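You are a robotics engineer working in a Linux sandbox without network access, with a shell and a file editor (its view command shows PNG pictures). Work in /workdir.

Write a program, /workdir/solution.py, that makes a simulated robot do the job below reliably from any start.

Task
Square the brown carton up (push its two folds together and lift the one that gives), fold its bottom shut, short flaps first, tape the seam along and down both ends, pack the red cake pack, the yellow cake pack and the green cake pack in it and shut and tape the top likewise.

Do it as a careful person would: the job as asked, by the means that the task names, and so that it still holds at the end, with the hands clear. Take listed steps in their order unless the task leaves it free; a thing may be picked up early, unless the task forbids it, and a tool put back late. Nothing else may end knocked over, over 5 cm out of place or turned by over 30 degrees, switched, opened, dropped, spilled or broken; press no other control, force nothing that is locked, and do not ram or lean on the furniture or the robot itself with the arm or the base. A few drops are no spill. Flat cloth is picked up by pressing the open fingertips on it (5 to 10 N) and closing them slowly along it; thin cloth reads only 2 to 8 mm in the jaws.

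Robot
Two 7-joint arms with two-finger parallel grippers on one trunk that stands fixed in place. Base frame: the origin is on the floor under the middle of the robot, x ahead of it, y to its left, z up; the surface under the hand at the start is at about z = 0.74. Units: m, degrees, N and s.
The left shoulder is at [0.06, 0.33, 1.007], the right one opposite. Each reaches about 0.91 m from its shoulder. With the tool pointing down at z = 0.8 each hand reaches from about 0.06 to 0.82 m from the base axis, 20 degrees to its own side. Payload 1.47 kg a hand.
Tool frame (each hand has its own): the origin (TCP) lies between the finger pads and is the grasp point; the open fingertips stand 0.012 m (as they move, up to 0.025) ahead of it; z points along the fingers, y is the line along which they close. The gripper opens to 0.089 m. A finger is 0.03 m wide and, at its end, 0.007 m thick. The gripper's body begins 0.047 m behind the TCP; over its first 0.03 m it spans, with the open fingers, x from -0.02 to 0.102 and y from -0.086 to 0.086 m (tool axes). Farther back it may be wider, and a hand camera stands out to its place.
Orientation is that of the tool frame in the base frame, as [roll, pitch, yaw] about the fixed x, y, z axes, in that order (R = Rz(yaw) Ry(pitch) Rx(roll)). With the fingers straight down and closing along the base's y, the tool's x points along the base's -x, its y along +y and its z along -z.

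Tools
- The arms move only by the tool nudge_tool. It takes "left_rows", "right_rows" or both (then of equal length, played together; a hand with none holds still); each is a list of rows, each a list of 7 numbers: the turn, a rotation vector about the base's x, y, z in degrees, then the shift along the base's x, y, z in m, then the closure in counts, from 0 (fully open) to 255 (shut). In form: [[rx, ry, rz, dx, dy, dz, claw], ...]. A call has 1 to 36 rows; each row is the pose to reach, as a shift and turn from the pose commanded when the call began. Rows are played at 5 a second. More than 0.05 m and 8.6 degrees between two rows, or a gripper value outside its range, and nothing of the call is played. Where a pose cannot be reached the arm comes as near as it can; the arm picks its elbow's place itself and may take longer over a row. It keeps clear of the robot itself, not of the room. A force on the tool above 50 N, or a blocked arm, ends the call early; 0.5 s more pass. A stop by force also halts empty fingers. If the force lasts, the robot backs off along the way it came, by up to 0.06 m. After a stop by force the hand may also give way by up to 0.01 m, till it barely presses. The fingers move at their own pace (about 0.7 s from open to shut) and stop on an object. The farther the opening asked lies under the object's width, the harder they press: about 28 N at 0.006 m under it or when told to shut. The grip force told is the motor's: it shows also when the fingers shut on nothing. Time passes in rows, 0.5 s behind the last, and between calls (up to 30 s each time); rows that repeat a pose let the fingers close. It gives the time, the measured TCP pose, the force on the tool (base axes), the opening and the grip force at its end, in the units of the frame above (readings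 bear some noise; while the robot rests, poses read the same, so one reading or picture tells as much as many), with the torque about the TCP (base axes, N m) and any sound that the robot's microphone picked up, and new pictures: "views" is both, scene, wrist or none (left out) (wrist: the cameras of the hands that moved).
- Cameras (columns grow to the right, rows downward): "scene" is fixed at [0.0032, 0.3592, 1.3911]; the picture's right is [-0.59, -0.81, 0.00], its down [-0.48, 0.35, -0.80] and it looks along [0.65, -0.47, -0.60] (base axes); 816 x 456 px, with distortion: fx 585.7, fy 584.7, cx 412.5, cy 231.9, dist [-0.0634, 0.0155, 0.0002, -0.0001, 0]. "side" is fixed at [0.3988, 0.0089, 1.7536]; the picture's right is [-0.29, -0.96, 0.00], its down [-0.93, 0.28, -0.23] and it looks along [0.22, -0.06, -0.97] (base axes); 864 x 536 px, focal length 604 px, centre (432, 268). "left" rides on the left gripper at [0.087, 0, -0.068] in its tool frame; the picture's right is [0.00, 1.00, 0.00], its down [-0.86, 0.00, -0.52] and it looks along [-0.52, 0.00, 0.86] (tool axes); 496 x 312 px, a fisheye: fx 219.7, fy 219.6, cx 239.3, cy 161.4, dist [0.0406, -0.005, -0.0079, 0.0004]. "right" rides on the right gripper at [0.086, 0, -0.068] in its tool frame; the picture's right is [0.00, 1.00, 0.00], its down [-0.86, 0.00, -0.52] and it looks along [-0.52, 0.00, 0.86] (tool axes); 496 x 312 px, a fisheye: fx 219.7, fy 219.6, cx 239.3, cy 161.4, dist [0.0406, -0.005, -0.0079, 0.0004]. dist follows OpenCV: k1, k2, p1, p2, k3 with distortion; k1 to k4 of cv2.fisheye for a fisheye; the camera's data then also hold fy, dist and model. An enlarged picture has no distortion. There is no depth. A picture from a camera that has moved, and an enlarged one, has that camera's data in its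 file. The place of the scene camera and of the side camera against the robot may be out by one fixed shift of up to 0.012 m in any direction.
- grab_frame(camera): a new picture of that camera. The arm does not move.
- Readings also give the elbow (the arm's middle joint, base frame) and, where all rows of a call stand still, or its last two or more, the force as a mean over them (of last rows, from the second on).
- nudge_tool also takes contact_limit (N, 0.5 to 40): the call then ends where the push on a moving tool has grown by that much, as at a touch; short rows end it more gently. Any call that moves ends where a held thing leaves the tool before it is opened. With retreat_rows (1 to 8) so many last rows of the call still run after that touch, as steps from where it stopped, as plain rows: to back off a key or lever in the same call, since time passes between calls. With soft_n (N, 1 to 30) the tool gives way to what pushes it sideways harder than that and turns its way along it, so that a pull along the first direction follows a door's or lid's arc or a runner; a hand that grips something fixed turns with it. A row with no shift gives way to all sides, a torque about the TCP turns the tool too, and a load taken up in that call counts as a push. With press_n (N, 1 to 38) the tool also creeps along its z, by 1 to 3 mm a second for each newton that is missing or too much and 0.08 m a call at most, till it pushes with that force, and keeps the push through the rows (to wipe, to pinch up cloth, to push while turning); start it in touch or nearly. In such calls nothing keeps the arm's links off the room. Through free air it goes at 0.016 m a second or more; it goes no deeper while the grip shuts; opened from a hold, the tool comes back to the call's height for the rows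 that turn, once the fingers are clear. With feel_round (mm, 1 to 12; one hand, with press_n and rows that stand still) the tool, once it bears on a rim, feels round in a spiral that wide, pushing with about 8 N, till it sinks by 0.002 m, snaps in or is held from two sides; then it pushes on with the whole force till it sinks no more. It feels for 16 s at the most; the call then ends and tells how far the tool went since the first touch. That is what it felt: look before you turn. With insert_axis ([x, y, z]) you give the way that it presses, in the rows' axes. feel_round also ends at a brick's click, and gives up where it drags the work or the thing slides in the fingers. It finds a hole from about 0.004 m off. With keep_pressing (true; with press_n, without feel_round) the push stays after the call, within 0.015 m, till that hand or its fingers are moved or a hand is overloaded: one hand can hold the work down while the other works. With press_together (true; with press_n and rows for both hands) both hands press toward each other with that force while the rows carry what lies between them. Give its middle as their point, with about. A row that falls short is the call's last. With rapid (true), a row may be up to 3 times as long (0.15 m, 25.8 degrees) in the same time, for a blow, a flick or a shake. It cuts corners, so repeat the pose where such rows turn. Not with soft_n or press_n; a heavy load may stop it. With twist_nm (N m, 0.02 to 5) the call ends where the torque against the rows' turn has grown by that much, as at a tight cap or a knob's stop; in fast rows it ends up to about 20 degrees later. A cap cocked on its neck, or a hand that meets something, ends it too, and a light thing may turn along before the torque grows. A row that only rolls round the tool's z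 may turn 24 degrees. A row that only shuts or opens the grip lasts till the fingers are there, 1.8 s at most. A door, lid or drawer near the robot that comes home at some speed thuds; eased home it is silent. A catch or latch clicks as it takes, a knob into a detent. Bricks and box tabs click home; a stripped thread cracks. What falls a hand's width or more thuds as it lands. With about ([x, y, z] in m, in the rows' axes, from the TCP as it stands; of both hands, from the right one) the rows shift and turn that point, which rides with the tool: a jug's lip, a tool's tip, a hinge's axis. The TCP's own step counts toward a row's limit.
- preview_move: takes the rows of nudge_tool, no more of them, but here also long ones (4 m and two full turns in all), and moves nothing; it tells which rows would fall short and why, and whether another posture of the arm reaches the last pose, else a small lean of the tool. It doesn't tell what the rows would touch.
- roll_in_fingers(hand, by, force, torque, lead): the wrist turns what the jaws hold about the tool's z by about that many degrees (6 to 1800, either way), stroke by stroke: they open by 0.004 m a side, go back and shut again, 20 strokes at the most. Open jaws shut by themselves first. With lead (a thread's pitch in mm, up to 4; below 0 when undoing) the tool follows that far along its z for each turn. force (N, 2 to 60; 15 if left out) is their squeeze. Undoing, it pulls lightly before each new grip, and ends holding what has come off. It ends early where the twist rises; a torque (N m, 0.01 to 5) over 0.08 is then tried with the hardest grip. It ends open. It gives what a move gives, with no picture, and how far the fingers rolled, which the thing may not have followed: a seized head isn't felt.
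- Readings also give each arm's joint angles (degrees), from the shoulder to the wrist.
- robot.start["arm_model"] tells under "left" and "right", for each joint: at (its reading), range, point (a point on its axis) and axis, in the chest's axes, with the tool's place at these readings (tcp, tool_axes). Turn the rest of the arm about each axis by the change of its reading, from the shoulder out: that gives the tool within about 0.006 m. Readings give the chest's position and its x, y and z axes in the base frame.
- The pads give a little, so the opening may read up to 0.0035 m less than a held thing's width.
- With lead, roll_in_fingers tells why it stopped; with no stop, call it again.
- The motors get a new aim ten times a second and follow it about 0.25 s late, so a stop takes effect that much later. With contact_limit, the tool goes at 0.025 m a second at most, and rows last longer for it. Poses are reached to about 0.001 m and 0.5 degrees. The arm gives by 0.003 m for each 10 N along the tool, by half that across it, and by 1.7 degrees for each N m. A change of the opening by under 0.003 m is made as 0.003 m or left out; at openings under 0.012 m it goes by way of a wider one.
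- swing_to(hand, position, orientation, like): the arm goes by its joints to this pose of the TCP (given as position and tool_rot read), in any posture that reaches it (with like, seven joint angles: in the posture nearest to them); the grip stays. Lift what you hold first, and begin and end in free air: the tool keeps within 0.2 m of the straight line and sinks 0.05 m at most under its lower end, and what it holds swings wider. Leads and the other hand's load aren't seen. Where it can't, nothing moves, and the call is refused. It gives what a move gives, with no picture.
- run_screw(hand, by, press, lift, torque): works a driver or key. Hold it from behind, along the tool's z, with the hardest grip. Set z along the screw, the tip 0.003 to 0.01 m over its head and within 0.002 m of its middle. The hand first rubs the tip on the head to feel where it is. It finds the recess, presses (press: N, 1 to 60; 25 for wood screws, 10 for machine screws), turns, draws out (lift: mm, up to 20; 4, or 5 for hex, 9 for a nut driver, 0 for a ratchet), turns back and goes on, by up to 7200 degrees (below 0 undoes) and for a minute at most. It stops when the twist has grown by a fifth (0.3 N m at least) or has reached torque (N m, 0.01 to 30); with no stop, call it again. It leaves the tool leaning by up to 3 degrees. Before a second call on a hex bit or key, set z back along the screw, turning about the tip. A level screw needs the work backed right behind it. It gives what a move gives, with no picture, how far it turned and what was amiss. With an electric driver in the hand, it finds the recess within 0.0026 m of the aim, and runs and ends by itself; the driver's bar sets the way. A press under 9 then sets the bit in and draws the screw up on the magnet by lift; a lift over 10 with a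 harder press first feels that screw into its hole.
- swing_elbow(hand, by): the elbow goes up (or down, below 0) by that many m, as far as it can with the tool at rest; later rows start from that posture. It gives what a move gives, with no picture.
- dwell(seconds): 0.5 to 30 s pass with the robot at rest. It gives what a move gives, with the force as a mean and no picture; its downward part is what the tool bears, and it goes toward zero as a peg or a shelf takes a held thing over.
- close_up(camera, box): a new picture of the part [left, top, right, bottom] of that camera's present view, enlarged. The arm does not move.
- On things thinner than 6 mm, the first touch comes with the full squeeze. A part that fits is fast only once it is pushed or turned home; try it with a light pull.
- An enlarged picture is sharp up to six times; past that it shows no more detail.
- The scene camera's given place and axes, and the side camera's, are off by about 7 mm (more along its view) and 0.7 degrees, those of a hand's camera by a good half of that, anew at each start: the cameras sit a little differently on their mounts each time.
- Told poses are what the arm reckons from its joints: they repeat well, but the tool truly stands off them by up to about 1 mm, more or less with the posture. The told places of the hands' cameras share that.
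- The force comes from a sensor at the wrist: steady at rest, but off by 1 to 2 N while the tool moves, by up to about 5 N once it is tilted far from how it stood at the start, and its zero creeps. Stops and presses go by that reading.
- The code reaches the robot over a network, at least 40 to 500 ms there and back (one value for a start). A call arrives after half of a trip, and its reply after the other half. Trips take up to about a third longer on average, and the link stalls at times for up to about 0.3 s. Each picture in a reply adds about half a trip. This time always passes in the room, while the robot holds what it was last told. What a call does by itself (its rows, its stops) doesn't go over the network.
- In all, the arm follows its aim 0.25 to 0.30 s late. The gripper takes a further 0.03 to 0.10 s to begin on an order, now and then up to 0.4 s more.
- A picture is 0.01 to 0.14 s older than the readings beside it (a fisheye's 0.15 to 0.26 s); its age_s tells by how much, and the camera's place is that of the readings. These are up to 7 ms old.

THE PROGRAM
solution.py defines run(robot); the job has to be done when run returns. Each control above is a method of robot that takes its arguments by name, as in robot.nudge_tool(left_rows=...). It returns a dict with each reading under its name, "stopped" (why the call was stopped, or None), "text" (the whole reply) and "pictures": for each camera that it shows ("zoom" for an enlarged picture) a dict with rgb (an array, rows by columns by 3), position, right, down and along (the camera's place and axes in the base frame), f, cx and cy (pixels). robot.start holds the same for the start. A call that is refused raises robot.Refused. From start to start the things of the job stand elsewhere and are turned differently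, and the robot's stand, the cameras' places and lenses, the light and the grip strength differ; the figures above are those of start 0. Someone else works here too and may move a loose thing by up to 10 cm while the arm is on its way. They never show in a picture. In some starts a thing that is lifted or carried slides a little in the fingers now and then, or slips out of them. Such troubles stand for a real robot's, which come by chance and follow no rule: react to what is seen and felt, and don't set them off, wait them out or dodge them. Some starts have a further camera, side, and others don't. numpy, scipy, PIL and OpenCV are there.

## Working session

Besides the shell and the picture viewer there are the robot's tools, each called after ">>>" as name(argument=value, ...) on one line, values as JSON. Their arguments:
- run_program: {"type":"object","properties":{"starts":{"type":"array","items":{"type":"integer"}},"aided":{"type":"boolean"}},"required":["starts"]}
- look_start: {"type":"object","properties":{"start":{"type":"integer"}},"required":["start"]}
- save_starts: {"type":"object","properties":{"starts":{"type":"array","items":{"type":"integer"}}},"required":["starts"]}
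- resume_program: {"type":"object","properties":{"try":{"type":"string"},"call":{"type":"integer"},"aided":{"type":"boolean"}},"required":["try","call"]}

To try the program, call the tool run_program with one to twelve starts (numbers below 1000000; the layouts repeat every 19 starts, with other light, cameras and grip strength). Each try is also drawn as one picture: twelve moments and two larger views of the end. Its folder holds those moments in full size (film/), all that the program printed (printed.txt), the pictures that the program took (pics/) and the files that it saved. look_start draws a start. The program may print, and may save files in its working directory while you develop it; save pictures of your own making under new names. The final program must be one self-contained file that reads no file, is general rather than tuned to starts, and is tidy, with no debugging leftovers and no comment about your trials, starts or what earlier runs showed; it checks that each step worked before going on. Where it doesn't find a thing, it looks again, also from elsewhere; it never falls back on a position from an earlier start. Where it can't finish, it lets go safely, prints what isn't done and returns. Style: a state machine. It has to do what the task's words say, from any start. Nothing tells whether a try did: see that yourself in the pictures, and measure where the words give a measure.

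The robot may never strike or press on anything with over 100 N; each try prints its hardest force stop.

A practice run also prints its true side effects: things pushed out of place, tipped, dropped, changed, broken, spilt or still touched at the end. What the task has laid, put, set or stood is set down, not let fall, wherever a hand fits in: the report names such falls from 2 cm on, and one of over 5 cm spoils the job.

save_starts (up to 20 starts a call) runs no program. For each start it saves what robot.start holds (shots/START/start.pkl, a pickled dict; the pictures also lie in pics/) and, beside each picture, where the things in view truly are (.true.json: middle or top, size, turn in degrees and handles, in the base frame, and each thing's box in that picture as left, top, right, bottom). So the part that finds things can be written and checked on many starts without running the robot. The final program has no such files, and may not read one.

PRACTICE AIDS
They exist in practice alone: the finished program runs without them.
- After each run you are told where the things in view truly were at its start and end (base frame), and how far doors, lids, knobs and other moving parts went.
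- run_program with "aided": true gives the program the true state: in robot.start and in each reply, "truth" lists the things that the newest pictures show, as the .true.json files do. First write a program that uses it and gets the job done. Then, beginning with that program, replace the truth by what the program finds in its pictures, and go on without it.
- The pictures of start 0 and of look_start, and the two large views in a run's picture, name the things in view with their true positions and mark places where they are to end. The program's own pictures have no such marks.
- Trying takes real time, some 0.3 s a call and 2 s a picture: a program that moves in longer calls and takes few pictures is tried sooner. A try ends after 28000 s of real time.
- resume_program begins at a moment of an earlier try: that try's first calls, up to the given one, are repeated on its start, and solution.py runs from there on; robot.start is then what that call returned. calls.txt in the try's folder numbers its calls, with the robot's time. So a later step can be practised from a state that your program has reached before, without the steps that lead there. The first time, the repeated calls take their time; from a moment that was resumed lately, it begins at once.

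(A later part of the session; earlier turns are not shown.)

```bash
cd /workdir; cat dev/f_hands.py
```

```text
def shifted(pose, shift):
    return pose._replace(p=pose.p + shift)


def tips_on(point, normal, R, claw):
    """The pose that sets the fingertips, centred over the point, against a plane through it."""
    reach = 0.015 * abs(normal @ R[:, 0]) + (opening(claw) / 2 + 0.007) * abs(normal @ R[:, 1])
    return Pose(point + normal * reach - R[:, 2] * fingertip(claw), R, claw)


def edge_at(point, R, side, claw):
    """The pose that has the fingertips' edge at the point: the edge on the camera's side (1) or on the other (-1)."""
    return Pose(point - R @ [side * 0.015, 0, fingertip(claw)], R, claw)


def clearance(balls, avoid, near, beside):
    """The least gap for each set of an arm's balls. The fingers may come closer to all things, and touch the near ones."""
    gap = distance(balls[..., :3], avoid) - balls[..., 3]
    gap[:, :FINGERS] += 0.02
    rest = balls[:, FINGERS:]
    gap[:, FINGERS:] = np.minimum(gap[:, FINGERS:], distance(rest[..., :3], near) - rest[..., 3] + 0.012)
    return np.minimum(gap, ball_gap(balls, beside)).min(1)


def comfort(margin):
    return np.interp(margin, [-0.2, 0, 0.3, 1, 1.5], [-4, -1, 0.3, 1, 1.1])


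class Hands:
    """Both arms: what they were last told, what they report, and how they get about."""

    def __init__(self, robot):
        self.robot, self.reading, self.heard = robot, robot.start, ''
        self.arms = {h: Arm(robot.start, h) for h in HANDS}
        self.aim = {h: self.pose(h, claw_for(self.width(h))) for h in HANDS}
        self.load = {h: () for h in HANDS}
        self.chance, self.effort, self.table = np.random.default_rng(0), 1, None

    def call(self, name, **arguments):
        reply = getattr(self.robot, name)(**arguments)
        if 'left_position' in reply:
            self.reading = reply
        self.heard += str(reply.get('heard') or '')
        return reply

    def pose(self, hand, claw=None):
        return Pose(np.array(self.reading[hand + '_position']),
                    Rotation.from_euler('xyz', self.reading[hand + '_tool_rot'], degrees=True).as_matrix(),
                    self.aim[hand].claw if claw is None else claw)

    def joints(self, hand):
        return np.array(self.reading[hand + '_joint angles'])

    def force(self, hand):
        return np.array(self.reading[hand + '_force'])

    def width(self, hand):
        return self.reading[hand + '_width']

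    def squeezes(self, hand):
        return self.reading[hand + '_finger_force'] > 3 and self.width(hand) > 0.004

    def balls_at(self, hand, postures):
        return self.arms[hand].balls(postures, self.aim[hand].claw, self.load[hand])

    def balls(self, hand):
        return self.balls_at(hand, self.joints(hand))[0]

    @contextlib.contextmanager
    def laden(self, hand, load):
        """For a while, reckon with this load in the hand."""
        real, self.load[hand] = self.load[hand], load
        try:
            yield
        finally:
            self.load[hand] = real

    def wait(self, seconds):
        self.call('dwell', seconds=seconds)

    def move(self, speed, touch=None, **ways):
        """Lead the hands through their lists of poses, together. With touch, tell whether a push that hard ended it."""
        rows = {h: [self.aim[h]] for h in ways}
        for k in range(max(map(len, ways.values()))):
            legs = {h: (rows[h][-1], way[min(k, len(way) - 1)]) for h, way in ways.items()}
            turns = {h: Rotation.from_matrix(b.R @ a.R.T) for h, (a, b) in legs.items()}
            count = int(np.ceil(max(max(1, 5 * np.linalg.norm(b.p - a.p) / speed, np.degrees(turns[h].magnitude()) / 7)
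                                    for h, (a, b) in legs.items()) - 1e-6))
            for h, (a, b) in legs.items():
                rows[h] += [Pose(a.p + f * (b.p - a.p), Rotation.from_rotvec(f * turns[h].as_rotvec()).as_matrix() @ a.R,
                                 round(a.claw + f * (b.claw - a.claw))) for f in np.arange(1, count + 1) / count]
        rows = {h: way[1:] for h, way in rows.items()}
        while all(rows.values()):
            played = min(36, *map(len, rows.values()))
            reply = self.call('nudge_tool', **({'contact_limit': touch} if touch else {}), **{
                h + '_rows': [[*Rotation.from_matrix(R @ self.aim[h].R.T).as_rotvec(degrees=True).tolist(),
                               *(p - self.aim[h].p).tolist(), int(claw)] for p, R, claw in way[:played]]
                for h, way in rows.items()})
            stop, short = reply['stopped'], ''.join(reply[key] for key in reply if 'out of reach' in key)
            played = max(int((re.findall(r'row (\d+)', stop or short) or [played])[0]), 1)
            self.aim.update({h: way[played - 1] for h, way in rows.items()})
            if stop or short:
                missed = max(np.linalg.norm(self.pose(h).p - self.aim[h].p) for h in rows)
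                self.aim = {h: self.pose(h) if h in rows or 'force' in str(stop) else self.aim[h] for h in HANDS}
                if stop and touch and 'as was asked' in stop:
                    return True
                require(not stop or 'left the tool' in stop and not any(len(self.load[h]) for h in rows), stop)
                require(missed < 0.04, 'a hand could not reach its place')
                rest = {h: way[played - 1:] if stop else way[played:][::-3][::-1] for h, way in rows.items()}
                return all(rest.values()) and self.move(speed, touch, **rest)
            rows = {h: way[played:] for h, way in rows.items()}
        return False

    def shift(self, hand, shift, speed=0.1, touch=None):
        return self.move(speed, touch, **{hand: [shifted(self.aim[hand], shift)]})

    def grip(self, hand, claw):
        self.move(0.1, **{hand: [self.aim[hand]._replace(claw=claw)] * 2})

    def push(self, hand, direction, zero):
        """How hard the hand pushes that way, beyond the force read when it was free."""
        return (zero - self.force(hand)) @ direction

    def press(self, hand, direction, force, zero, give=0.0007, widest=1.0):
        """Step forth or back along the direction till the hand pushes that hard, and tell how far it went.

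        give is how far the hand yields to one newton. It goes no farther once its jaws are pried wider than widest."""
        gone = 0
        for _ in range(10):
            missing = force - self.push(hand, direction, zero)
            if -0.3 * force < missing < (0.1 if self.width(hand) < widest else 0.4) * force:
                break
            step = np.clip(missing * give, -4 * give, 0.002 + 0.3 * give * force)
            gone += step
            require(abs(gone) <= 0.013 + 1.5 * give * force, f'the {hand} hand did not meet what it was to press on')
            self.shift(hand, step * direction, 0.03)
        return gone

    def plans(self, hand, options, make, avoid, near=None, beside=None, like=None, seeds=24):
        """For each option, make gives a list of poses: these as ways for the arm, those that it can follow best first.

        The arm keeps off the boxes in avoid. For each pose, near holds boxes that only the fingers may touch, and
        beside the other arm's balls. A posture like the given one, or else like the present one, is preferred."""
        arm, options = self.arms[hand], list(options)
        ways = [make(*option) for option in options]
        starts = np.array([self.joints(hand) if like is None else like, *arm.seeds[:seeds * self.effort]])
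        owner, q = np.repeat(np.arange(len(ways)), len(starts)), np.tile(starts, (len(ways), 1))
        postures, margins = np.zeros((len(q), 0, 7)), np.full((len(q), 4), 1.5)
        for k, poses in enumerate(zip(*ways)):
            q, error = arm.solve(np.array([x.p for x in poses])[owner], np.array([x.R for x in poses])[owner], q, 8 if k else 25)
            balls = arm.balls(q, poses[0].claw, self.load[hand])
            margins = np.minimum(margins, np.column_stack([np.full(len(q), 1.5), *arm.ease(q, balls), 1.5 - error / 0.001]))
            able = margins.min(1) > -0.2
            margins[able, 0] = np.minimum(margins[able, 0], clearance(balls[able], avoid, near[k] if near else (),
                                                                      beside[k] if beside else ()) / 0.03)
            keep = margins.min(1) > -0.2
            if not keep.any():
                return []
            postures = np.concatenate([postures, q[:, None]], 1)
            owner, q, postures, margins = owner[keep], q[keep], postures[keep], margins[keep]
        joints = arm.forward(postures[:, 0])[2]
        scores = (comfort(margins).sum(1) + 4 * np.minimum(joints[:, 3, 2], 1.24) - 0.4 * (postures[:, 0, 5] < 0)
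                  - (0.003 if like is None else 0.01) * np.abs(postures[:, 0] - starts[0]).max(1))
        kinds = np.column_stack([owner, np.rint(joints[:, 5] / 0.08)])
        ranked = np.argsort(-scores)
        best = ranked[np.sort(np.unique(kinds[ranked], axis=0, return_index=True)[1])][:150]
        balls = np.stack([arm.balls(postures[best, k], pose.claw, self.load[hand]) for k, pose in enumerate(ways[0])], 1)
        return [Way(ways[owner[i]], postures[i], b, options[owner[i]], margins[i], scores[i]) for i, b in zip(best, balls)]

    def plan(self, hand, *arguments, **named):
        ways = self.plans(hand, *arguments, **named)
        require(ways, f'the {hand} arm has no clear way for the next move')
        return ways[0]

    @staticmethod
    def pair(lefts, rights):
        """Of these ways for the two arms, the two that go best together."""
        def swept(way):
            return np.vstack(way.balls[[0, len(way.balls) // 2, -1]])

        require(lefts and rights, 'an arm has no clear way for the next move')
        balls, scores = np.array([swept(way) for way in rights]), np.array([way.score for way in rights])
        best, chosen = -np.inf, None
        for left in lefts:
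            if left.score + scores[0] + comfort(np.inf) > best:
                margins = ball_gap(balls, swept(left)).min(1) / 0.03
                totals = np.where(margins > -0.2, left.score + scores + comfort(margins), -np.inf)
                if totals.max() > best:
                    best, chosen = totals.max(), {'left': left, 'right': rights[totals.argmax()]}
        require(chosen, 'the arms have no clear way beside each other')
        return chosen

    def swing(self, hand, goal, stride=45):
        """Go to a posture by the joints, in strides so short that the robot takes no way of its own."""
        begin = self.joints(hand)
        for q in np.linspace(begin, goal, int(np.abs(goal - begin).max() / stride) + 2)[1:]:
            (p,), (R,), _, _ = self.arms[hand].forward(q)
            try:
                reply = self.call('swing_to', hand=hand, position=p.tolist(), like=q.tolist(),
                                  orientation=Rotation.from_matrix(R).as_euler('xyz', degrees=True).tolist())
            except self.robot.Refused:
                require(stride > 12, f'the {hand} arm cannot swing there')
                self.swing(hand, q, stride / 2)
                continue
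            self.aim[hand] = self.pose(hand) if reply['stopped'] else Pose(p, R, self.aim[hand].claw)
            require(not reply['stopped'], reply['stopped'])

    def gaps(self, hand, balls, avoid):
        """For each set of an arm's balls, how far it is from the boxes, from the other arm and from the robot's trunk."""
        gap = np.minimum(distance(balls[..., :3], avoid) - balls[..., 3], ball_gap(balls, self.balls(OTHER[hand])))
        gap = np.minimum(gap, np.minimum(balls[..., 0] + 0.02, 1.6 - balls[..., 2])).min(1)
        return np.minimum(gap, self.arms[hand].off_trunk(balls) + 0.015)

    def airy(self, hand, postures, avoid, ends, wanted):
        """Which postures keep the arm as far from all things as wanted, or else as far as it is at these ends of its way."""
        gaps = self.gaps(hand, self.balls_at(hand, np.vstack([*ends, postures])), avoid)
        return gaps[len(ends):] > min([wanted, *(gaps[:len(ends)] - 0.003)])

    def toll(self, hand, a, b, avoid, steps=16, wary=False):
        """For each pair of postures: the length of the swing between them, and a heavy charge for coming near to things.

        If wary, also a charge for having the load high up or near to the table's edge."""
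        arm, load = self.arms[hand], self.load[hand]
        a, b = np.broadcast_arrays(a, b)
        q, length = np.linspace(a, b, steps).reshape(-1, 7), np.abs(a - b).max(-1).ravel()
        balls = self.balls_at(hand, q)
        gap = self.gaps(hand, balls, avoid).reshape(steps, -1)
        wanted = np.minimum(np.linspace(gap[0], gap[-1], steps) - 0.005, 0.03 if len(load) else 0.05)
        charge = 100 * shortfall(gap, wanted).max(0) + 1000 * shortfall(gap, np.minimum(wanted, 0.005)).max(0)
        charge += 0.3 * shortfall(gap[[0, -1]], 0.03 if len(load) else 0.05).sum(0) * shortfall(30, length)
        if len(load):
            charge += 2 * shortfall(0.5, arm.forward(q)[1][:, 2, 2]).reshape(steps, -1).max(0)
        if wary:
            centre = balls[:, -LINKS - len(load):-LINKS, :3].mean(1)
            risk = 30 * (centre[:, 2] - TABLE) ** 2 + 20 * shortfall(inside(centre, self.table), 0.16)
            charge += risk.reshape(steps, -1).mean(0) * (length + 10) / 150
        return (charge + length / 300 + 0.15 * (length > 0.5)).reshape(a.shape[:-1])

    def handiest(self, hand, ways, posture, avoid, end=0):
        """Of the best of these ways, the one that has the wariest route for the load between one end and a posture."""
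        def cost(way):
            route = self.lowered(hand, np.array([way.postures[end], posture]), avoid)
            return self.toll(hand, route[:-1], route[1:], avoid, wary=True).sum() - way.score

        require(ways, f'the {hand} arm has no clear way for the next move')
        distinct = []
        for way in ways:
            if way.score > ways[0].score - 1 and all(np.abs(way.postures[0] - w.postures[0]).max() > 50 for w in distinct):
                distinct.append(way)
        return min(distinct[:5], key=cost)

    def route(self, hand, first, last, avoid):
        """Postures that lead through free air: straight by the joints, or lifted, or by a posture between."""
        arm = self.arms[hand]
        inward = unit([-0.3, 0.5 * np.sign(arm.shoulder[1]), 0])
        lifts = np.array([0.06 * Z, 0.13 * Z, 0.06 * (Z + inward), 0.13 * (Z + inward), 0.22 * (Z + inward)])

        def lifted(q):
            p, R, _, _ = arm.forward(q)
            places = p + np.vstack([lifts, -0.08 * R[:, :, 2], -0.15 * R[:, :, 2]])
            found, error = arm.solve(places, R, np.tile(q, (len(places), 1)))
            return np.vstack([q, found[(error < 0.001) & self.airy(hand, found, avoid, [q], 0.04)]])

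        def cost(a, b):
            return self.toll(hand, a, b, avoid)

        outs, ins = lifted(first), lifted(last)
        leave, arrive = cost(first, outs), cost(last, ins)
        totals = leave[:, None] + cost(outs[:, None], ins) + arrive
        i, j = np.unravel_index(totals.argmin(), totals.shape)
        total, vias = totals.min(), [outs[i], ins[j]]
        for spread, good in ((25, 0.9), (40, 2), (60, 4)):
            if total > np.abs(first - last).max() / 300 + good:
                middles = np.clip(self.chance.normal((first + last) / 2, spread, (150, 7)), arm.low + 5, arm.high - 5)
                middles = np.vstack([outs[0], middles[self.airy(hand, middles, avoid, [], 0.045)]])
                middles = middles[np.argsort(-np.minimum(*arm.ease(middles, self.balls_at(hand, middles))))[:40]]
                ahead, behind = leave + cost(outs, middles[:, None]), arrive + cost(ins, middles[:, None])
                k = (ahead.min(1) + behind.min(1)).argmin()
                if ahead[k].min() + behind[k].min() < total:
                    total, vias = ahead[k].min() + behind[k].min(), [outs[ahead[k].argmin()], middles[k], ins[behind[k].argmin()]]
        return np.array([first, *vias, last])

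    def low_postures(self, hand, first, last, avoid, count=900):
        """Postures about the way between two others that have the load just clear of what is under it."""
        arm, load, chance = self.arms[hand], self.load[hand], self.chance
        p, R, _, _ = arm.forward(np.array([first, last]))
        own, centre, share = np.vstack([hand_balls(255), load]), load[:, :3].mean(0), chance.uniform(0, 1, (count, 1))
        spin = Rotation.from_matrix(R[1] @ R[0].T).as_rotvec()
        spins = np.array([spin, spin - 2 * np.pi * unit(spin + 1e-9) * (spin @ spin > 5)])[np.arange(count) % 2]
        turns = np.clip(chance.normal(share, 0.2), 0, 1) * spins + chance.normal(0, 0.12, (count, 3))
        axes, (begin, end) = Rotation.from_rotvec(turns).as_matrix() @ R[0], p + R @ centre
        places = chance.normal(begin + share * (end - begin), 0.06) - axes @ centre
        places[:, 2] = TABLE + 0.04 - (axes[:, 2] @ own[:, :3].T - own[:, 3]).min(1)
        for _ in range(12):
            gap = distance(places[:, None] + own[:, :3] @ axes.transpose(0, 2, 1), avoid) - own[:, 3]
            places[:, 2] += 0.02 * (gap.min(1) < 0.036)
        q, error = arm.solve(places, axes, chance.normal(first + share * (last - first), 25), 20)
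        easy = np.minimum(*arm.ease(q, arm.balls(q, 255))) > 0.1
        return q[(error < 0.01) & easy & self.airy(hand, q, avoid, [], 0.033)][:300]

    def lowered(self, hand, route, avoid):
        """The wariest route for a loaded arm through a web of low postures and those of this route."""
        route = np.vstack([*(np.linspace(a, b, 4)[:3] for a, b in zip(route, route[1:])), route[-1]])
        route = route[self.airy(hand, route, avoid, route[[0, -1]], 0.02)]
        nodes = np.vstack([route, self.low_postures(hand, route[0], route[-1], avoid)])
        for neighbours, steps in ((10, 6), (30, 16)):
            apart, end = np.abs(nodes[:, None] - nodes).max(-1), len(route) - 1
            linked = apart.argsort().argsort() <= neighbours
            linked[[0, end]] |= apart[[0, end]] < 70
            linked[range(end), range(1, end + 1)] = True
            i, j = np.nonzero(np.triu(linked | linked.T, 1))
            tolls = np.zeros(apart.shape)
            tolls[i, j] = self.toll(hand, nodes[i], nodes[j], avoid, steps, True) + 1e-6
            onward, chain = dijkstra(tolls, False, end, True)[1], [0]
            while chain[-1] != end:
                chain.append(onward[chain[-1]])
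            route = nodes = nodes[chain]
        return route

    def travel(self, hand, way, avoid):
        """Go through free air to the beginning of a way. The jaws close before they set out, and open once they are there."""
        first, last, claw = self.joints(hand), way.postures[0], way.poses[0].claw
        if np.abs(first - last).max() > 1:
            if claw > self.aim[hand].claw:
                self.grip(hand, claw)
            route = self.route(hand, first, last, avoid)
            if len(self.load[hand]):
                route = self.lowered(hand, route, avoid)
            require(self.toll(hand, route[:-1], route[1:], avoid).sum() < 10,
                    f'the {hand} arm has no clear way to the next place')
            for begin, goal in zip(route, route[1:]):
                if np.abs(goal - begin).max() > 0.5:
                    self.swing(hand, goal)
        if claw != self.aim[hand].claw or np.linalg.norm(way.poses[0].p - self.aim[hand].p) > 0.001:
            self.move(0.1, **{hand: way.poses[:1] * 2})
```

```bash
cd /workdir; sed -n 1,420p dev/f_job.py
```

```text
# ---------------------------------------------------------------------------------------------- the job

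def flap_pose(carton, flap, angle, R, claw, face=1, aside=0.0, radius=0.062):
    """The pose with the fingertips on a flap's outer face (1) or inner face (-1), when it is folded in by that angle."""
    hinge, inward = carton.hinge(flap)
    up, normal = Z * cos(angle) + inward * sin(angle), face * (Z * sin(angle) - inward * cos(angle))
    return tips_on(hinge + aside * carton.level_axes()[0] + radius * up + normal * BOARD / 2, normal, R, claw)


def footprints(places, length, width):
    """Points all over a rectangle (from and to, along its own x and y), for each place x, y, yaw of it."""
    u, v = (a.ravel() for a in np.meshgrid(np.linspace(*length, 7), np.linspace(*width, 5)))
    x, y, yaw = np.asarray(places, float).T[..., None]
    return np.stack([x + u * cos(yaw) - v * sin(yaw), y + u * sin(yaw) + v * cos(yaw), TABLE + 0.01 + 0 * (x + u)], -1)


class Seam:
    """The way of the gun's roller: up the right wall of a shut carton, along its top and down its left wall.

    A station on it is how far ahead of the top's middle the roller is, how high over it, and the gun's rake."""
    WALL, TAIL, FORCE = LENGTH / 2 + BOARD + Gun.ROLLER_RADIUS, 0.052, 6.5

    def __init__(self, carton, gun, first_rake):
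        self.gun, self.ahead = gun, -carton.level_axes()[0]
        self.top = carton.middle() + (LONG_HINGE + BOARD / 2) * Z
        self.up = [(-self.WALL, z, first_rake) for z in (-self.TAIL, -0.005)]
        self.over = [(s, Gun.ROLLER_RADIUS, np.interp(s, [-0.104, 0.104], [first_rake, 43]))
                     for s in (-0.104, -0.07, -0.035, 0.01, 0.06, 0.104)]
        self.down = [(self.WALL, z, 43) for z in (-0.009, -self.TAIL)]

    def point(self, s, z):
        return self.top + s * self.ahead + z * Z

    def pose(self, station, ahead=0.0, up=0.0):
        """The pose of the hand that has the roller at a station, or that far off it."""
        s, z, rake = station
        axes = np.column_stack([-self.ahead * cos(rake) - Z * sin(rake), Z * cos(rake) - self.ahead * sin(rake),
                                np.cross(Z, self.ahead)])
        return self.gun.hand_for(axes, self.point(s + ahead, z + up) - axes @ Gun.ROLLER)

    def give(self, station, inward):
        """How far the roller yields to one newton, most of it by twisting the wrist."""
        lever = np.cross(self.point(*station[:2]) - self.pose(station).p, inward)
        return 0.0003 + 0.03 * lever @ lever

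    def route(self):
        return [self.pose(self.up[0], -0.05, 0.01), self.pose(self.up[0], -0.02), *map(self.pose, self.up + self.over + self.down),
                self.pose(self.down[1], 0.02, 0.04), self.pose(self.down[1], 0.025, 0.1)]


class Job:
    """The state machine. Each state does one step, checks it, and names the next state."""
    TRIES, VISITS = 4, 25
    DIP = 62  # how steeply the gun hangs from its handle's end
    SLAB = box([0.5, 0, TABLE / 2], EYE, [1.6, 2.4, TABLE])
    NOWHERE = (-3, 0, -90)

    def __init__(self, robot):
        self.hands = Hands(robot)
        self.cameras = {h: Camera() for h in HANDS}
        self.carton = Carton(False, False, *self.NOWHERE, 2, give=(0, 0))
        self.packs = [Pack(colour, *self.NOWHERE) for colour in PACKS]
        self.gun, self.leaflet, self.table = Gun(*self.NOWHERE), Leaflet(*self.NOWHERE), None
        self.held = None  # what a hand carries
        self.slipped = None  # what has left the jaws and has yet to be seen to
        self.home = None  # the pose from which the last thing was taken
        self.former = []  # the carton as it was before a turn that may have failed
        self.packed = {}  # for each colour in the carton, how far to the right of the middle that pack lies
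        self.ends_taped, self.count = 0, collections.Counter()

    def run(self, state='survey'):
        visits, troubles = collections.Counter(), collections.Counter()
        while state != 'done':
            visits[state] += 1
            if visits[state] > self.VISITS or max(troubles.values(), default=0) >= self.TRIES:
                return self.give_up()
            try:
                state = getattr(self, state)()
            except (Trouble, self.hands.robot.Refused) as trouble:
                print(f'{state}: {trouble}')
                troubles[state, self.ends_taped, len(self.packed)] += 1
                self.hands.effort = 1 + max(troubles.values()) // 2
                state = 'survey' if state == 'survey' else 'recover'
        print('The carton is packed, and taped at both ends.')

    # ------------------------------------------------------------------------------------------ after a trouble

    def withdraw(self):
        """Lift both hands clear. Jaws that have closed on what they are not to carry let go of it first."""
        hands, ways = self.hands, {}
        clear = corners(self.carton.bulk())[:, 2].max() + 0.05
        if self.held and not self.gripping():
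            self.slipped, self.held.tool = self.held.thing, hands.pose(self.held.hand)
            self.unload(*self.held.pose())
        for hand in HANDS:
            if hands.squeezes(hand) and not len(hands.load[hand]):
                hands.grip(hand, claw_for(hands.width(hand) + 0.02))
            balls, aim = hands.balls(hand), hands.aim[hand]
            rise = clear - (balls[:, 2] - balls[:, 3]).min()
            if rise > 0:
                ways[hand] = [shifted(aim, z * Z - 0.015 * aim.R[:, 2]) for z in (0, rise)]
        if ways:
            with contextlib.suppress(Trouble):
                hands.move(0.06, **ways)

    def recover(self):
        """Draw back, and put down what is held."""
        self.withdraw()
        if self.held:
            self.put_back()
        return 'find_gun' if self.slipped is self.gun else 'find_pack' if self.slipped else 'take_stock'

    def find_pack(self):
        self.look(self.carton, tilts=(0, 8))
        self.look(self.slipped, any_shape=True)
        self.note_pack(self.slipped)
        self.slipped = None
        return 'take_stock'

    def find_gun(self):
        """Look from several sides how the gun lies after a fall, and whether it is back in its place."""
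        gun, views = self.gun, []
        inward = unit((self.hands.arms['right'].shoulder - gun.middle()) * [1, 1, 0])
        target = gun.middle() + inward * shortfall(0.6, self.reach('right', gun.middle()))
        for bearings in ((50, 80), (110, 130), (165, 195), (-70, -100), (0, 25)):
            try:
                self.watch(0.42, (0, 15, 30), right=(target, bearings))
            except Trouble:
                continue
            views += self.views('right')
            if len(views) >= 3:
                self.notice(views, gun)
                guesses = gun.guesses(views)
                for guess in guesses:
                    adjust([guess], views, self.others(gun))
                guesses = [guess for guess in guesses if guess.quality > 0.42 and guess.seen > 60 and guess.settle()]
                if guesses:
                    gun.become(max(guesses, key=Thing.merit))
                    break
        else:
            raise Trouble('the tape gun is not to be seen')
        (axes, origin), (home_axes, home) = gun.pose(), self.home
        if np.linalg.norm(origin - home) > 0.022 or Rotation.from_matrix(axes.T @ home_axes).magnitude() > 0.25:
            on_rim = abs(axes[2, 2]) < 0.35 and (origin + axes @ Gun.ROLL)[2] < TABLE + 0.07
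            return 'topple_gun' if on_rim and self.count['topples'] < 3 else 'fetch_gun'
        gun.become(Gun(*gun.numbers[:3]))
        self.slipped = None
        return 'take_stock'

    def topple_gun(self):
        """Push over a gun that stands on its roll: onto its side plate, if there is room on that side."""
        hands, gun, (axes, origin) = self.hands, self.gun, self.gun.pose()
        top, out = origin + axes @ Gun.ROLL + 0.03 * Z, -unit(axes[:, 2] * [1, 1, 0])
        landing = top + 0.1 * out - 0.05 * Z
        if min(inside(landing, self.table), distance(landing, self.others(gun))) < 0.035:
            out = -out

        def push(facing, tilt):
            R = frame(lean(heading(facing), tilt), heading(facing))
            return [Pose(top + s * out + z * Z - R[:, 2] * fingertip(255), R, 255)
                    for s, z in ((-0.06, 0.07), (-0.06, 0), (0.03, 0), (0.03, 0.07))]

        self.count['topples'] += 1
        way = hands.plan('right', itertools.product(range(0, 360, 30), (0, -15, 15, -30, 30)), push, self.room(gun),
                         [gun.bulk()] * 4)
        self.approach(right=way)
        hands.move(0.05, touch=8, right=way.poses[1:])
        return 'find_gun'

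    def fetch_gun(self):
        """Bring the fallen gun back to its place: level if it can be had so, else hanging from its handle's end.

        If it cannot be had either way, it is first slid round."""
        hands, gun, (axes, origin) = self.hands, self.gun, self.gun.pose()
        if axes[2, 2] > cos(30) and self.gun_grasps():
            self.pick_up(self.firm_grip(), self.gun_grasps()[0], 255)
            self.put_back()
            return 'find_gun'
        roll = 90 * np.rint(bearing([axes[2, 2], -axes[2, 1]]) / 90)
        slope = -np.degrees(np.arcsin(axes[2, 0]))
        dips = np.linspace(slope, max(slope, self.DIP), 5)

        def grip(pitch, side):
            return Held(gun, 'right', Gun.HANDLE - 0.038 * X, pitch + slope, side, roll, True)

        def take(*how):
            arc = grip(*how).arc(axes, origin, dips, 50)
            return [shifted(arc[0], 0.1 * Z), shifted(arc[0], 0.05 * Z), *arc, shifted(arc[-1], 0.08 * Z)]

        options = list(itertools.product((-25, -10, 5, 15, 30, 40), (-1, 1)))
        takes = hands.plans('right', options, take, self.room(gun), seeds=40)
        lays = hands.plans('right', options, lambda *how: self.way_down(grip(*how).pivoted(dips[-1] - slope), self.DIP),
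                           self.room(gun), seeds=40)
        pairs = [(one, other) for one in takes for other in lays if one.option == other.option]
        if not pairs:
            swivel = np.clip(wrap(bearing(self.home[0][:, 0]) - gun.numbers[2]), -70, 70)
            hub = (origin + axes @ Gun.ROLL) * [1, 1, 0] + (TABLE + 0.056) * Z
            self.drag('right', gun, hub, [*(0.3 * gun.numbers[:2] + 0.7 * self.home[1][:2]), gun.numbers[2] + swivel], 9, 130)
            return 'find_gun'
        way = max(pairs, key=lambda pair: pair[0].score + pair[1].score)[0]
        self.pick_up(grip(*way.option), way, 255)
        self.held = self.held.pivoted(dips[-1] - slope)
        self.feel()
        self.put_back()
        return 'find_gun'

    def take_stock(self):
        """See what shape the carton is in, and go on from there."""
        self.look(self.carton, any_shape=True)
        carton, self.former = self.carton, []
        angle, short, long = carton.numbers[3], carton.numbers[4:6].min(), carton.numbers[6:].min()
        if not carton.standing:
            if angle < 10:
                self.carton = Carton(False, False, *carton.numbers[:3], 2, give=(0, 0))
                return 'make_room'
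            return 'turn_over' if carton.is_shut() else 'square' if angle < 60 else 'true_up'
        unpacked = carton.other_end_shut and len(self.packed) < len(self.packs)
        if carton.is_shut() and not unpacked:
            return 'check_tape'
        if self.astray():
            return 'straighten'
        return 'spread_flaps' if unpacked else 'fold_short' if short < 45 else 'fold_long' if long < 25 else 'take_gun'

    def straighten(self):
        """Set the standing carton back on its spot."""
        carton = self.carton
        self.carry(Carton(True, carton.other_end_shut, *self.work_spot(), carton.numbers[3], carton.numbers[4:]), 0)
        return 'take_stock'

    def give_up(self):
        """Let go safely, and tell what is not done."""
        for step in (self.withdraw, self.put_back, self.withdraw):
            try:
                if self.held or step == self.withdraw:
                    step()
            except (Trouble, self.hands.robot.Refused) as trouble:
                print(f'letting go: {trouble}')
        steps = {'squaring the carton up': self.carton.numbers[3] > 80, 'shutting and taping its bottom': self.ends_taped,
                 **{f'packing the {pack.name}': pack.colour in self.packed for pack in self.packs},
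                 'shutting and taping its top': self.ends_taped == 2,
                 'putting down what is held': not self.held, 'seeing to what has slipped': not self.slipped}
        print('Not done:', ', '.join(step for step, done in steps.items() if not done))

    # ------------------------------------------------------------------------------------------ looking

    def loose(self):
        return [thing for thing in (self.carton, *self.packs, self.gun) if not (self.held and self.held.thing is thing)]

    def others(self, *but):
        """The boxes of all that stands on the table."""
        return [b for thing in (*self.loose(), self.leaflet) if thing not in but for b in thing.bulk()]

    def room(self, *but):
        """The boxes for the arms to keep clear of."""
        return [self.SLAB, *self.others(*but, *self.contents())]

    def park(self, hand):
        """Move an arm out of the other's way."""
        side = Y if hand == 'left' else -Y
        way = self.hands.plan(hand, itertools.product((0.35, 0.45), (0.36, 0.45), range(0, 360, 45)), lambda x, y, facing: [
            Pose(x * X + y * side + (TABLE + 0.28) * Z, frame(-Z, heading(facing)), 0)], self.room(),
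            beside=[self.hands.balls(OTHER[hand])])
        self.hands.travel(hand, way, self.room())

    def approach(self, **ways):
        """Bring the hands to where their ways begin, one after the other. An arm that is in the way steps aside."""
        def gap(hand):
            swept = ways[hand].balls[:1] if OTHER[hand] in ways else ways[hand].balls
            return ball_gap(np.vstack(swept), self.hands.balls(OTHER[hand])).min()

        order = sorted(ways, key=gap, reverse=True)
        if gap(order[0]) < 0.02:
            self.park(OTHER[order[0]])
        for hand in order:
            self.hands.travel(hand, ways[hand], self.room())

    def watch(self, away=0.38, tilts=(10, 20), **sights):
        """Bring hands' cameras to look at points, each from one of some bearings, counted from ahead round its own side."""
        def plans(hand, target, bearings):
            def make(round_by, tilt):
                out = heading(round_by if hand == 'left' else -round_by)
                R = frame(lean(out, tilt), out)
                return [Pose(target - R @ [0.087 - away * sin(19), 0, away * cos(19) - 0.068], R, 0)]

            ways = self.hands.plans(hand, itertools.product(bearings, tilts), make, self.room())
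            require(ways, f'the {hand} hand cannot get to look there')
            return ways

        ways = {hand: plans(hand, *sight) for hand, sight in sights.items()}
        self.approach(**(self.hands.pair(ways['left'], ways['right']) if len(ways) == 2 else {h: w[0] for h, w in ways.items()}))

    def views(self, *hands):
        self.hands.wait(0.5)
        balls = np.vstack([self.hands.balls(h) for h in HANDS])
        return [View(self.hands.call('grab_frame', camera=h)['pictures'][h], self.cameras[h], balls) for h in hands]

    def sight(self, views, thing, reach=0.15, shapes=()):
        """The thing as these views show it best, in its own shape or one of the others."""
        return max((locate(shape, views, self.others(thing), self.table, reach) for shape in (thing, *shapes)), key=Thing.merit)

    def notice(self, views, but):
        """Note if things other than that one are plainly somewhere else."""
        for thing in self.loose():
            if thing not in (but, self.slipped, *self.contents()):
                sighting = self.sight(views, thing)
                if sighting.found() and sighting.quality > 0.7 and sighting.apart_from(thing):
                    thing.become(sighting)

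    def look(self, thing, hands=HANDS, bearings=(90, 120, 150), tilts=(10, 20), any_shape=False):
        """Find where a thing is now, if need be from other sides."""
        for round_by, away, reach in ((bearings, 0.38, 0.15), ((40, 60, 175), 0.44, 9.0), ((100, 135), 0.52, 9.0)):
            self.watch(away, tilts, **{hand: (thing.middle(), round_by) for hand in hands})
            views = self.views(*hands)
            self.notice(views, thing)
            shapes = thing.shapes() + self.former * (thing is self.carton) if any_shape else ()
            sighting = self.sight(views, thing, reach, shapes)
            if sighting.found():
                thing.become(sighting)
                return views
        raise Trouble(f'the {thing.name} is not to be seen')

    def confirm(self, thing, *hands):
        """Make sure that a thing is still where it was when the hands set out."""
        views, nearby = self.views(*hands), copy.copy(thing)
        nearby.spread = np.array([0.002, 0.002, 1, *thing.spread[3:]])
        adjust([nearby], views, self.others(thing), (6, 3, 3))
        sighting = self.sight(views, thing)
        if sighting.quality < nearby.quality + 0.1:
            sighting.numbers, sighting.quality, sighting.seen = nearby.numbers, nearby.quality, nearby.seen
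        if sighting.found() and sighting.apart_from(thing):
            thing.become(sighting)
            raise Trouble(f'the {thing.name} has moved')
        require(sighting.seen < 25 or sighting.quality > 0.35, f'the {thing.name} is not where it was')

    def survey(self):
        """Look over the table from all sides, find the things, and learn how the cameras sit on the hands."""
        views, further = self.views(*HANDS), 0.08 * self.count['surveys']
        self.count['surveys'] += 1
        for bearings, left, right in (((80, 100), 0.12, -0.3), ((10, 30), 0.05, -0.35), ((-80, -100), 0.2, -0.5)):
            x = 0.55 + further * (bearings[0] != 10)
            self.watch(0.45, (0, 8), left=(np.array([x, left, TABLE]), bearings), right=(np.array([x, right, TABLE]), bearings))
            views += self.views(*HANDS)
        self.table = self.hands.table = Plan(views).table()
        for thing in (*self.loose(), self.leaflet):
            thing.become(self.sight(views, thing, 9.0))
        adjust(self.loose(), views, self.leaflet.bulk(), (8, 5, 3, 3), list(self.cameras.values()))
        adjust([self.leaflet], views, self.others(self.leaflet))
        require(all(thing.found() for thing in self.loose()), 'not all things are found')
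        return 'make_room'

    # ------------------------------------------------------------------------------------------ holding

    def gripping(self):
        hands, held = self.hands, self.held
        return hands.squeezes(held.hand) and abs(hands.width(held.hand) - held.width) < 0.005

    def unload(self, axes, origin):
        """Note that the held thing has left the hand in this pose."""
        self.held.thing.numbers = np.array([*origin[:2], bearing(axes[:, 0]), *0 * self.held.thing.numbers[3:]])
        self.hands.load[self.held.hand], self.held = (), None

    def pick_up(self, held, way, claw):
        """Go down round a thing along the first three poses of a way, close the jaws on it, and lift it along the rest."""
        hands, hand, thing = self.hands, held.hand, held.thing
        self.approach(**{hand: way})
        self.confirm(thing, hand)
        hands.move(0.08, **{hand: way.poses[1:2]})
        require(not hands.move(0.03, touch=6, **{hand: way.poses[2:3]}), f'the fingers do not go down round the {thing.name}')
        hands.grip(hand, claw)
        require(abs(hands.width(hand) - held.width) < 0.005, f'the {thing.name} is not between the jaws')
        self.held, hands.load[hand] = held, held.balls()
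        if thing is not self.slipped:
            self.home = thing.pose()
        hands.move(0.06, **{hand: [pose._replace(claw=claw) for pose in way.poses[3:]]})
        require(self.gripping(), f'the {thing.name} has left the jaws')

    def feel(self):
        """See how the held thing sits in the jaws."""
        hands, held = self.hands, self.held
        require(self.gripping(), f'the {held.thing.name} has left the jaws')
        with hands.laden(held.hand, ()):
            views = self.views(held.hand)
        held.tool, held.squeezed = hands.pose(held.hand), hands.width(held.hand)
        if held.hangs:
            fit = max((held.pivoted(angle) for angle in range(-45, 46, 3)), key=lambda fit: fit.roll_shown(*views))
        else:
            adjust([fit := held.pivoted(0)], views, [], (16, 10, 5, 3, 3))
        if fit.roll_shown(*views) > 0.3 if held.hangs else fit.found():
            held.become(fit)
        hands.load[held.hand] = held.balls()

    def way_down(self, held, dip):
        """For the hanging gun: onto its nose, and drawn out till it lies in its place, or leans so that it tips there."""
        axes, origin = self.home
        tilted = axes @ turn(X, -50 * abs(held.rolled[2, 1]))
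        axes, origin = tilted, origin + (axes - tilted) @ Gun.ROLL
        origin = origin + (TABLE - corners(placed([b for _, b in held.parts()], axes, origin))[:, 2].min()) * Z
        arc = held.arc(axes, origin, np.linspace(dip, 1, 7), 255)
        return [shifted(arc[0], 0.07 * Z), *arc]

    def put_back(self):
        """Set the held thing down where it was taken from."""
        hands, held, (axes, origin) = self.hands, self.held, self.home
        hand, claw = held.hand, hands.aim[held.hand].claw

        def level():
            return [held.hand_for(axes, origin, claw, z) for z in (0.045, 0.015, 0)]

        for _ in range(3):
            with hands.laden(hand, ()):
                ways = hands.plans(hand, [()], (lambda: self.way_down(held, self.DIP)) if held.hangs else level,
                                   self.room(), seeds=80)
            self.approach(**{hand: hands.handiest(hand, ways, hands.joints(hand), self.room())})
            pivot = held.numbers[2]
            self.feel()
            if abs(held.numbers[2] - pivot) < 12:
                break
        if held.hangs:
```

```bash
cd /workdir; cat dev/f_head.py; cat dev/f_dbg.py | head -60
```

```text
"""Square up a flat carton, fold and tape its bottom, pack three cake packs in it, fold and tape its top.

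The job is a state machine (class Job). Below it lie the two arms with a clearance model and a planner
(Arm, Hands), and the eyes, which fit models made of boxes to the hand cameras' pictures (View, Thing).
Lengths are in metres, angles in degrees, forces in newtons, all in the base frame unless said otherwise.
"""
import collections
import contextlib
import copy
import functools
import itertools
import re

import cv2
import numpy as np
from scipy.sparse.csgraph import dijkstra
from scipy.spatial.transform import Rotation

X, Y, Z = EYE = np.eye(3)
HANDS = ('left', 'right')
OTHER = dict(zip(HANDS, HANDS[::-1]))
TABLE = 0.74

# The carton: length and width between its folds, the board, the flaps, and how far their hinges lie from its middle.
LENGTH, WIDTH, BOARD, FLAP = 0.210, 0.160, 0.003, 0.081
LONG_HINGE, SHORT_HINGE = 0.0457, 0.0417
PACK = np.array([0.135, 0.056, 0.038])
PACKS = ('red', 'yellow', 'green')
LEFT, RIGHT, NEAR, FAR = range(4)

Pose = collections.namedtuple('Pose', 'p R claw')
Way = collections.namedtuple('Way', 'poses postures balls option margins score')


class Trouble(Exception):
    """A step did not come out as it should."""


def require(condition, otherwise):
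    if not condition:
        raise Trouble(otherwise)


# ---------------------------------------------------------------------------------------------- geometry

def sin(angle):
    return np.sin(np.radians(angle))


def cos(angle):
    return np.cos(np.radians(angle))


def unit(v):
    v = np.asarray(v, float)
    return v / np.linalg.norm(v, axis=-1, keepdims=True)


def turn(axis, angle):
    K = np.cross(EYE, unit(axis))
    return EYE + sin(angle) * K + (1 - cos(angle)) * K @ K


def heading(angle):
    return np.array([cos(angle), sin(angle), 0.0])


def bearing(v):
    return np.degrees(np.arctan2(v[1], v[0]))


def wrap(angle, period=360):
    return (angle + period / 2) % period - period / 2


def shortfall(value, wanted):
    return np.maximum(wanted - value, 0)


def frame(z, x_hint):
    """Axes with this z, and x as near to x_hint as can be."""
    z = unit(z)
    x = unit(x_hint - z * (z @ x_hint))
    return np.column_stack([x, np.cross(z, x), z])


def lean(toward, angle, also_toward=X, also_angle=0):
    """The tool's z when it points down and the wrist leans over in one or two level directions."""
    return unit(-Z - toward * sin(angle) / cos(angle) - also_toward * sin(also_angle) / cos(also_angle))


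def box(centre, axes, size):
    """A box as a 3 x 5 array: its axes, its centre and its half sizes."""
    return np.column_stack([axes, centre, np.asarray(size, float) / 2])


def placed(boxes, axes, origin):
    boxes = np.array(boxes, float)
    boxes[:, :, :4] = axes @ boxes[:, :, :4]
    boxes[:, :, 3] += origin
    return boxes


def disc(centre, radius, height):
    return [box(centre, turn(Z, a), [2.01 * radius * cos(11.25), 2.01 * radius * sin(11.25), height])
            for a in np.arange(0, 180, 22.5)]


def corners(boxes):
    signs = np.array(list(itertools.product((-1, 1), repeat=3)))
    return np.concatenate([b[:, 3] + (signs * b[:, 4]) @ b[:, :3].T for b in boxes])


def distance(points, boxes):
    """From each point to the nearest box; below 0 inside."""
    least = np.ones(points.shape[:-1])
    for b in boxes:
        out = np.abs((points - b[:, 3]) @ b[:, :3]) - b[:, 4]
        deepest = np.maximum(np.maximum(out[..., 0], out[..., 1]), out[..., 2])
        out = np.maximum(out, 0)
        least = np.minimum(least, np.sqrt(np.einsum('...i,...i', out, out)) + np.minimum(deepest, 0))
    return least


def inside(points, outline):
    """How far within a convex outline on the table the points lie."""
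    normals = unit((np.roll(outline, -1, 0) - outline) @ [[0, 1], [-1, 0]])
    normals *= np.sign((outline.mean(0) - outline[0]) @ normals[0])
    return (points[..., :2] @ normals.T - (outline * normals).sum(1)).min(-1)


def first_hit(origin, rays, boxes):
    """How far each ray goes before it meets a box."""
    least = np.full(len(rays), np.inf)
    for b in boxes:
        start, pace = (origin - b[:, 3]) @ b[:, :3], rays @ b[:, :3] + 1e-12
        one, other = (-b[:, 4] - start) / pace, (b[:, 4] - start) / pace
        enter, leave = np.minimum(one, other).max(1), np.maximum(one, other).min(1)
        least = np.where((enter <= leave) & (enter > 0), np.minimum(least, enter), least)
    return least




# ======== practice shim
import sys, builtins, pickle, base64, zlib, time, traceback
np.set_printoptions(precision=3, suppress=True, linewidth=200)
_log = open('log.txt', 'w', buffering=1)
_dump = open('dump.pkl', 'wb')
def print(*a): builtins.print(*a, file=_log)
def plain(o):
    if isinstance(o, (Thing, Camera)): return ('@', type(o).__name__, {k: plain(v) for k, v in o.__dict__.items() if k not in ('marks', 'kinds')})
    if isinstance(o, Pose): return ('@', 'Pose', tuple(o))
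    if type(o) is dict: return {k: plain(v) for k, v in o.items()}
    if type(o) is list: return [plain(v) for v in o]
    return o
def unplain(o):
    if type(o) is tuple and len(o) == 3 and isinstance(o[0], str) and o[0] == '@':
        if o[1] == 'Pose': return Pose(*o[2])
        c = globals()[o[1]]; x = c.__new__(c); d = unplain(o[2]); x.__dict__.update(d)
        if isinstance(x, Held) and 'side' not in d: x.side, x.rolled, x.hangs, x.width = 1, EYE, False, 2 * x.thing.parts()[0][1][1, 4]
        if isinstance(x, Held) and len(d['numbers']) == 3: d['numbers'] = np.array([*d['numbers'], 0])
        if isinstance(x, Gun):
            if len(d['numbers']) == 3: d['numbers'] = np.array([*d['numbers'], 0, 0, 0])
            Gun.__init__(x, *d['numbers'][:3]); x.__dict__.update(d)
        elif isinstance(x, Thing): Thing.__init__(x, *d['numbers']); x.__dict__.update(d)
        if isinstance(x, Held): x.marks = x.thing.marks
        return x
    if type(o) is dict: return {k: unplain(v) for k, v in o.items()}
    if type(o) is list: return [unplain(v) for v in o]
    return o
def true_carton(T):
    T = {n.replace('brown carton ', ''): t for n, t in T.items() if 'carton' in n and 'leaf' not in n}
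    ang = lambda n: np.radians(T[n]['now'])
    th = [ang(n) for n in ('left wall', 'right wall') if n in T] + [np.pi - ang(n) for n in ('back wall',) if n in T]
    if not th: return ''
    th = th[0]; d = .08 * np.array([np.cos(th), 0, np.sin(th)])
    M = {'brown carton': -d - .0015 * Z, 'back wall': d + .0015 * Z, 'left wall': -.1065 * X, 'right wall': .1065 * X}
    for w, c, n, hy in (('front', M['brown carton'], Z, .0457), ('back', M['back wall'], -Z, .0457), ('left', M['left wall'], np.cross(Y, d / .08), .0417), ('right', M['right wall'], -np.cross(Y, d / .08), .0417)):
        for e, s in (('bottom', -1), ('top', 1)):
            k = f'{w} {e} flap'
            if k in T: M[k] = c + s * hy * Y + .0407 * (s * Y * np.cos(ang(k)) + n * np.sin(ang(k)))
    ks = [k for k in M if k in T]
    if len(ks) < 3: return ''
    A = np.array([M[k] for k in ks]); B = np.array([T[k]['centre'] for k in ks])
    R = Rotation.align_vectors(B - B.mean(0), A - A.mean(0))[0].as_matrix(); C = B.mean(0) - R @ A.mean(0)
    O = C - R @ (d * X)
    return 'C%s O%s yaw %.1f up %s tilt %.1f th %.1f ' % (C, O[:2], bearing(R[:, 0]), R[2].round(0), np.degrees(np.arccos(min(1, np.abs(R[2]).max()))), np.degrees(th)) + ' '.join(''.join(x[0] for x in n.split()[:2]) + '=%.0f' % T[n]['now'] for n in sorted(T) if 'flap' in n and abs(T[n]['now']) > .5)
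class Spy:
    def __init__(s, robot, n): s.r, s.n, s.start, s.Refused, s.truth, s.t = robot, n, dict(robot.start), robot.Refused, {}, 0
    def __getattr__(s, name):
        def call(**k):
            try: r = getattr(s.r, name)(**k)
            except s.Refused as e:
                print(f'      refused {name} {k.get("hand")}: {str(e)[:150]}'); raise
            s.n += 1; s.t = r.get('time_s', s.t)
            s.truth.update({t['name']: t for t in r.get('truth') or []})
            extra = ' '.join(f'{a}={str(v)[:160]}' for a, v in r.items() if v and (a in ('stopped', 'heard') or 'reach' in a))
            if name == 'nudge_tool' or extra:
                print(f'      [{s.n}] {name[:5]} t={s.t:.0f}', *(f"{h[0].upper()}{np.array(r[h + '_position'])} F{np.round(r[h + '_force'], 1)} w{r[h + '_width']:.4f} g{r[h + '_finger_force']:.0f}" for h in HANDS if h + '_rows' in k or k.get('hand') == h), extra)
            if name == 'grab_frame': s.pic[k['camera']] = s.n
            return r
```

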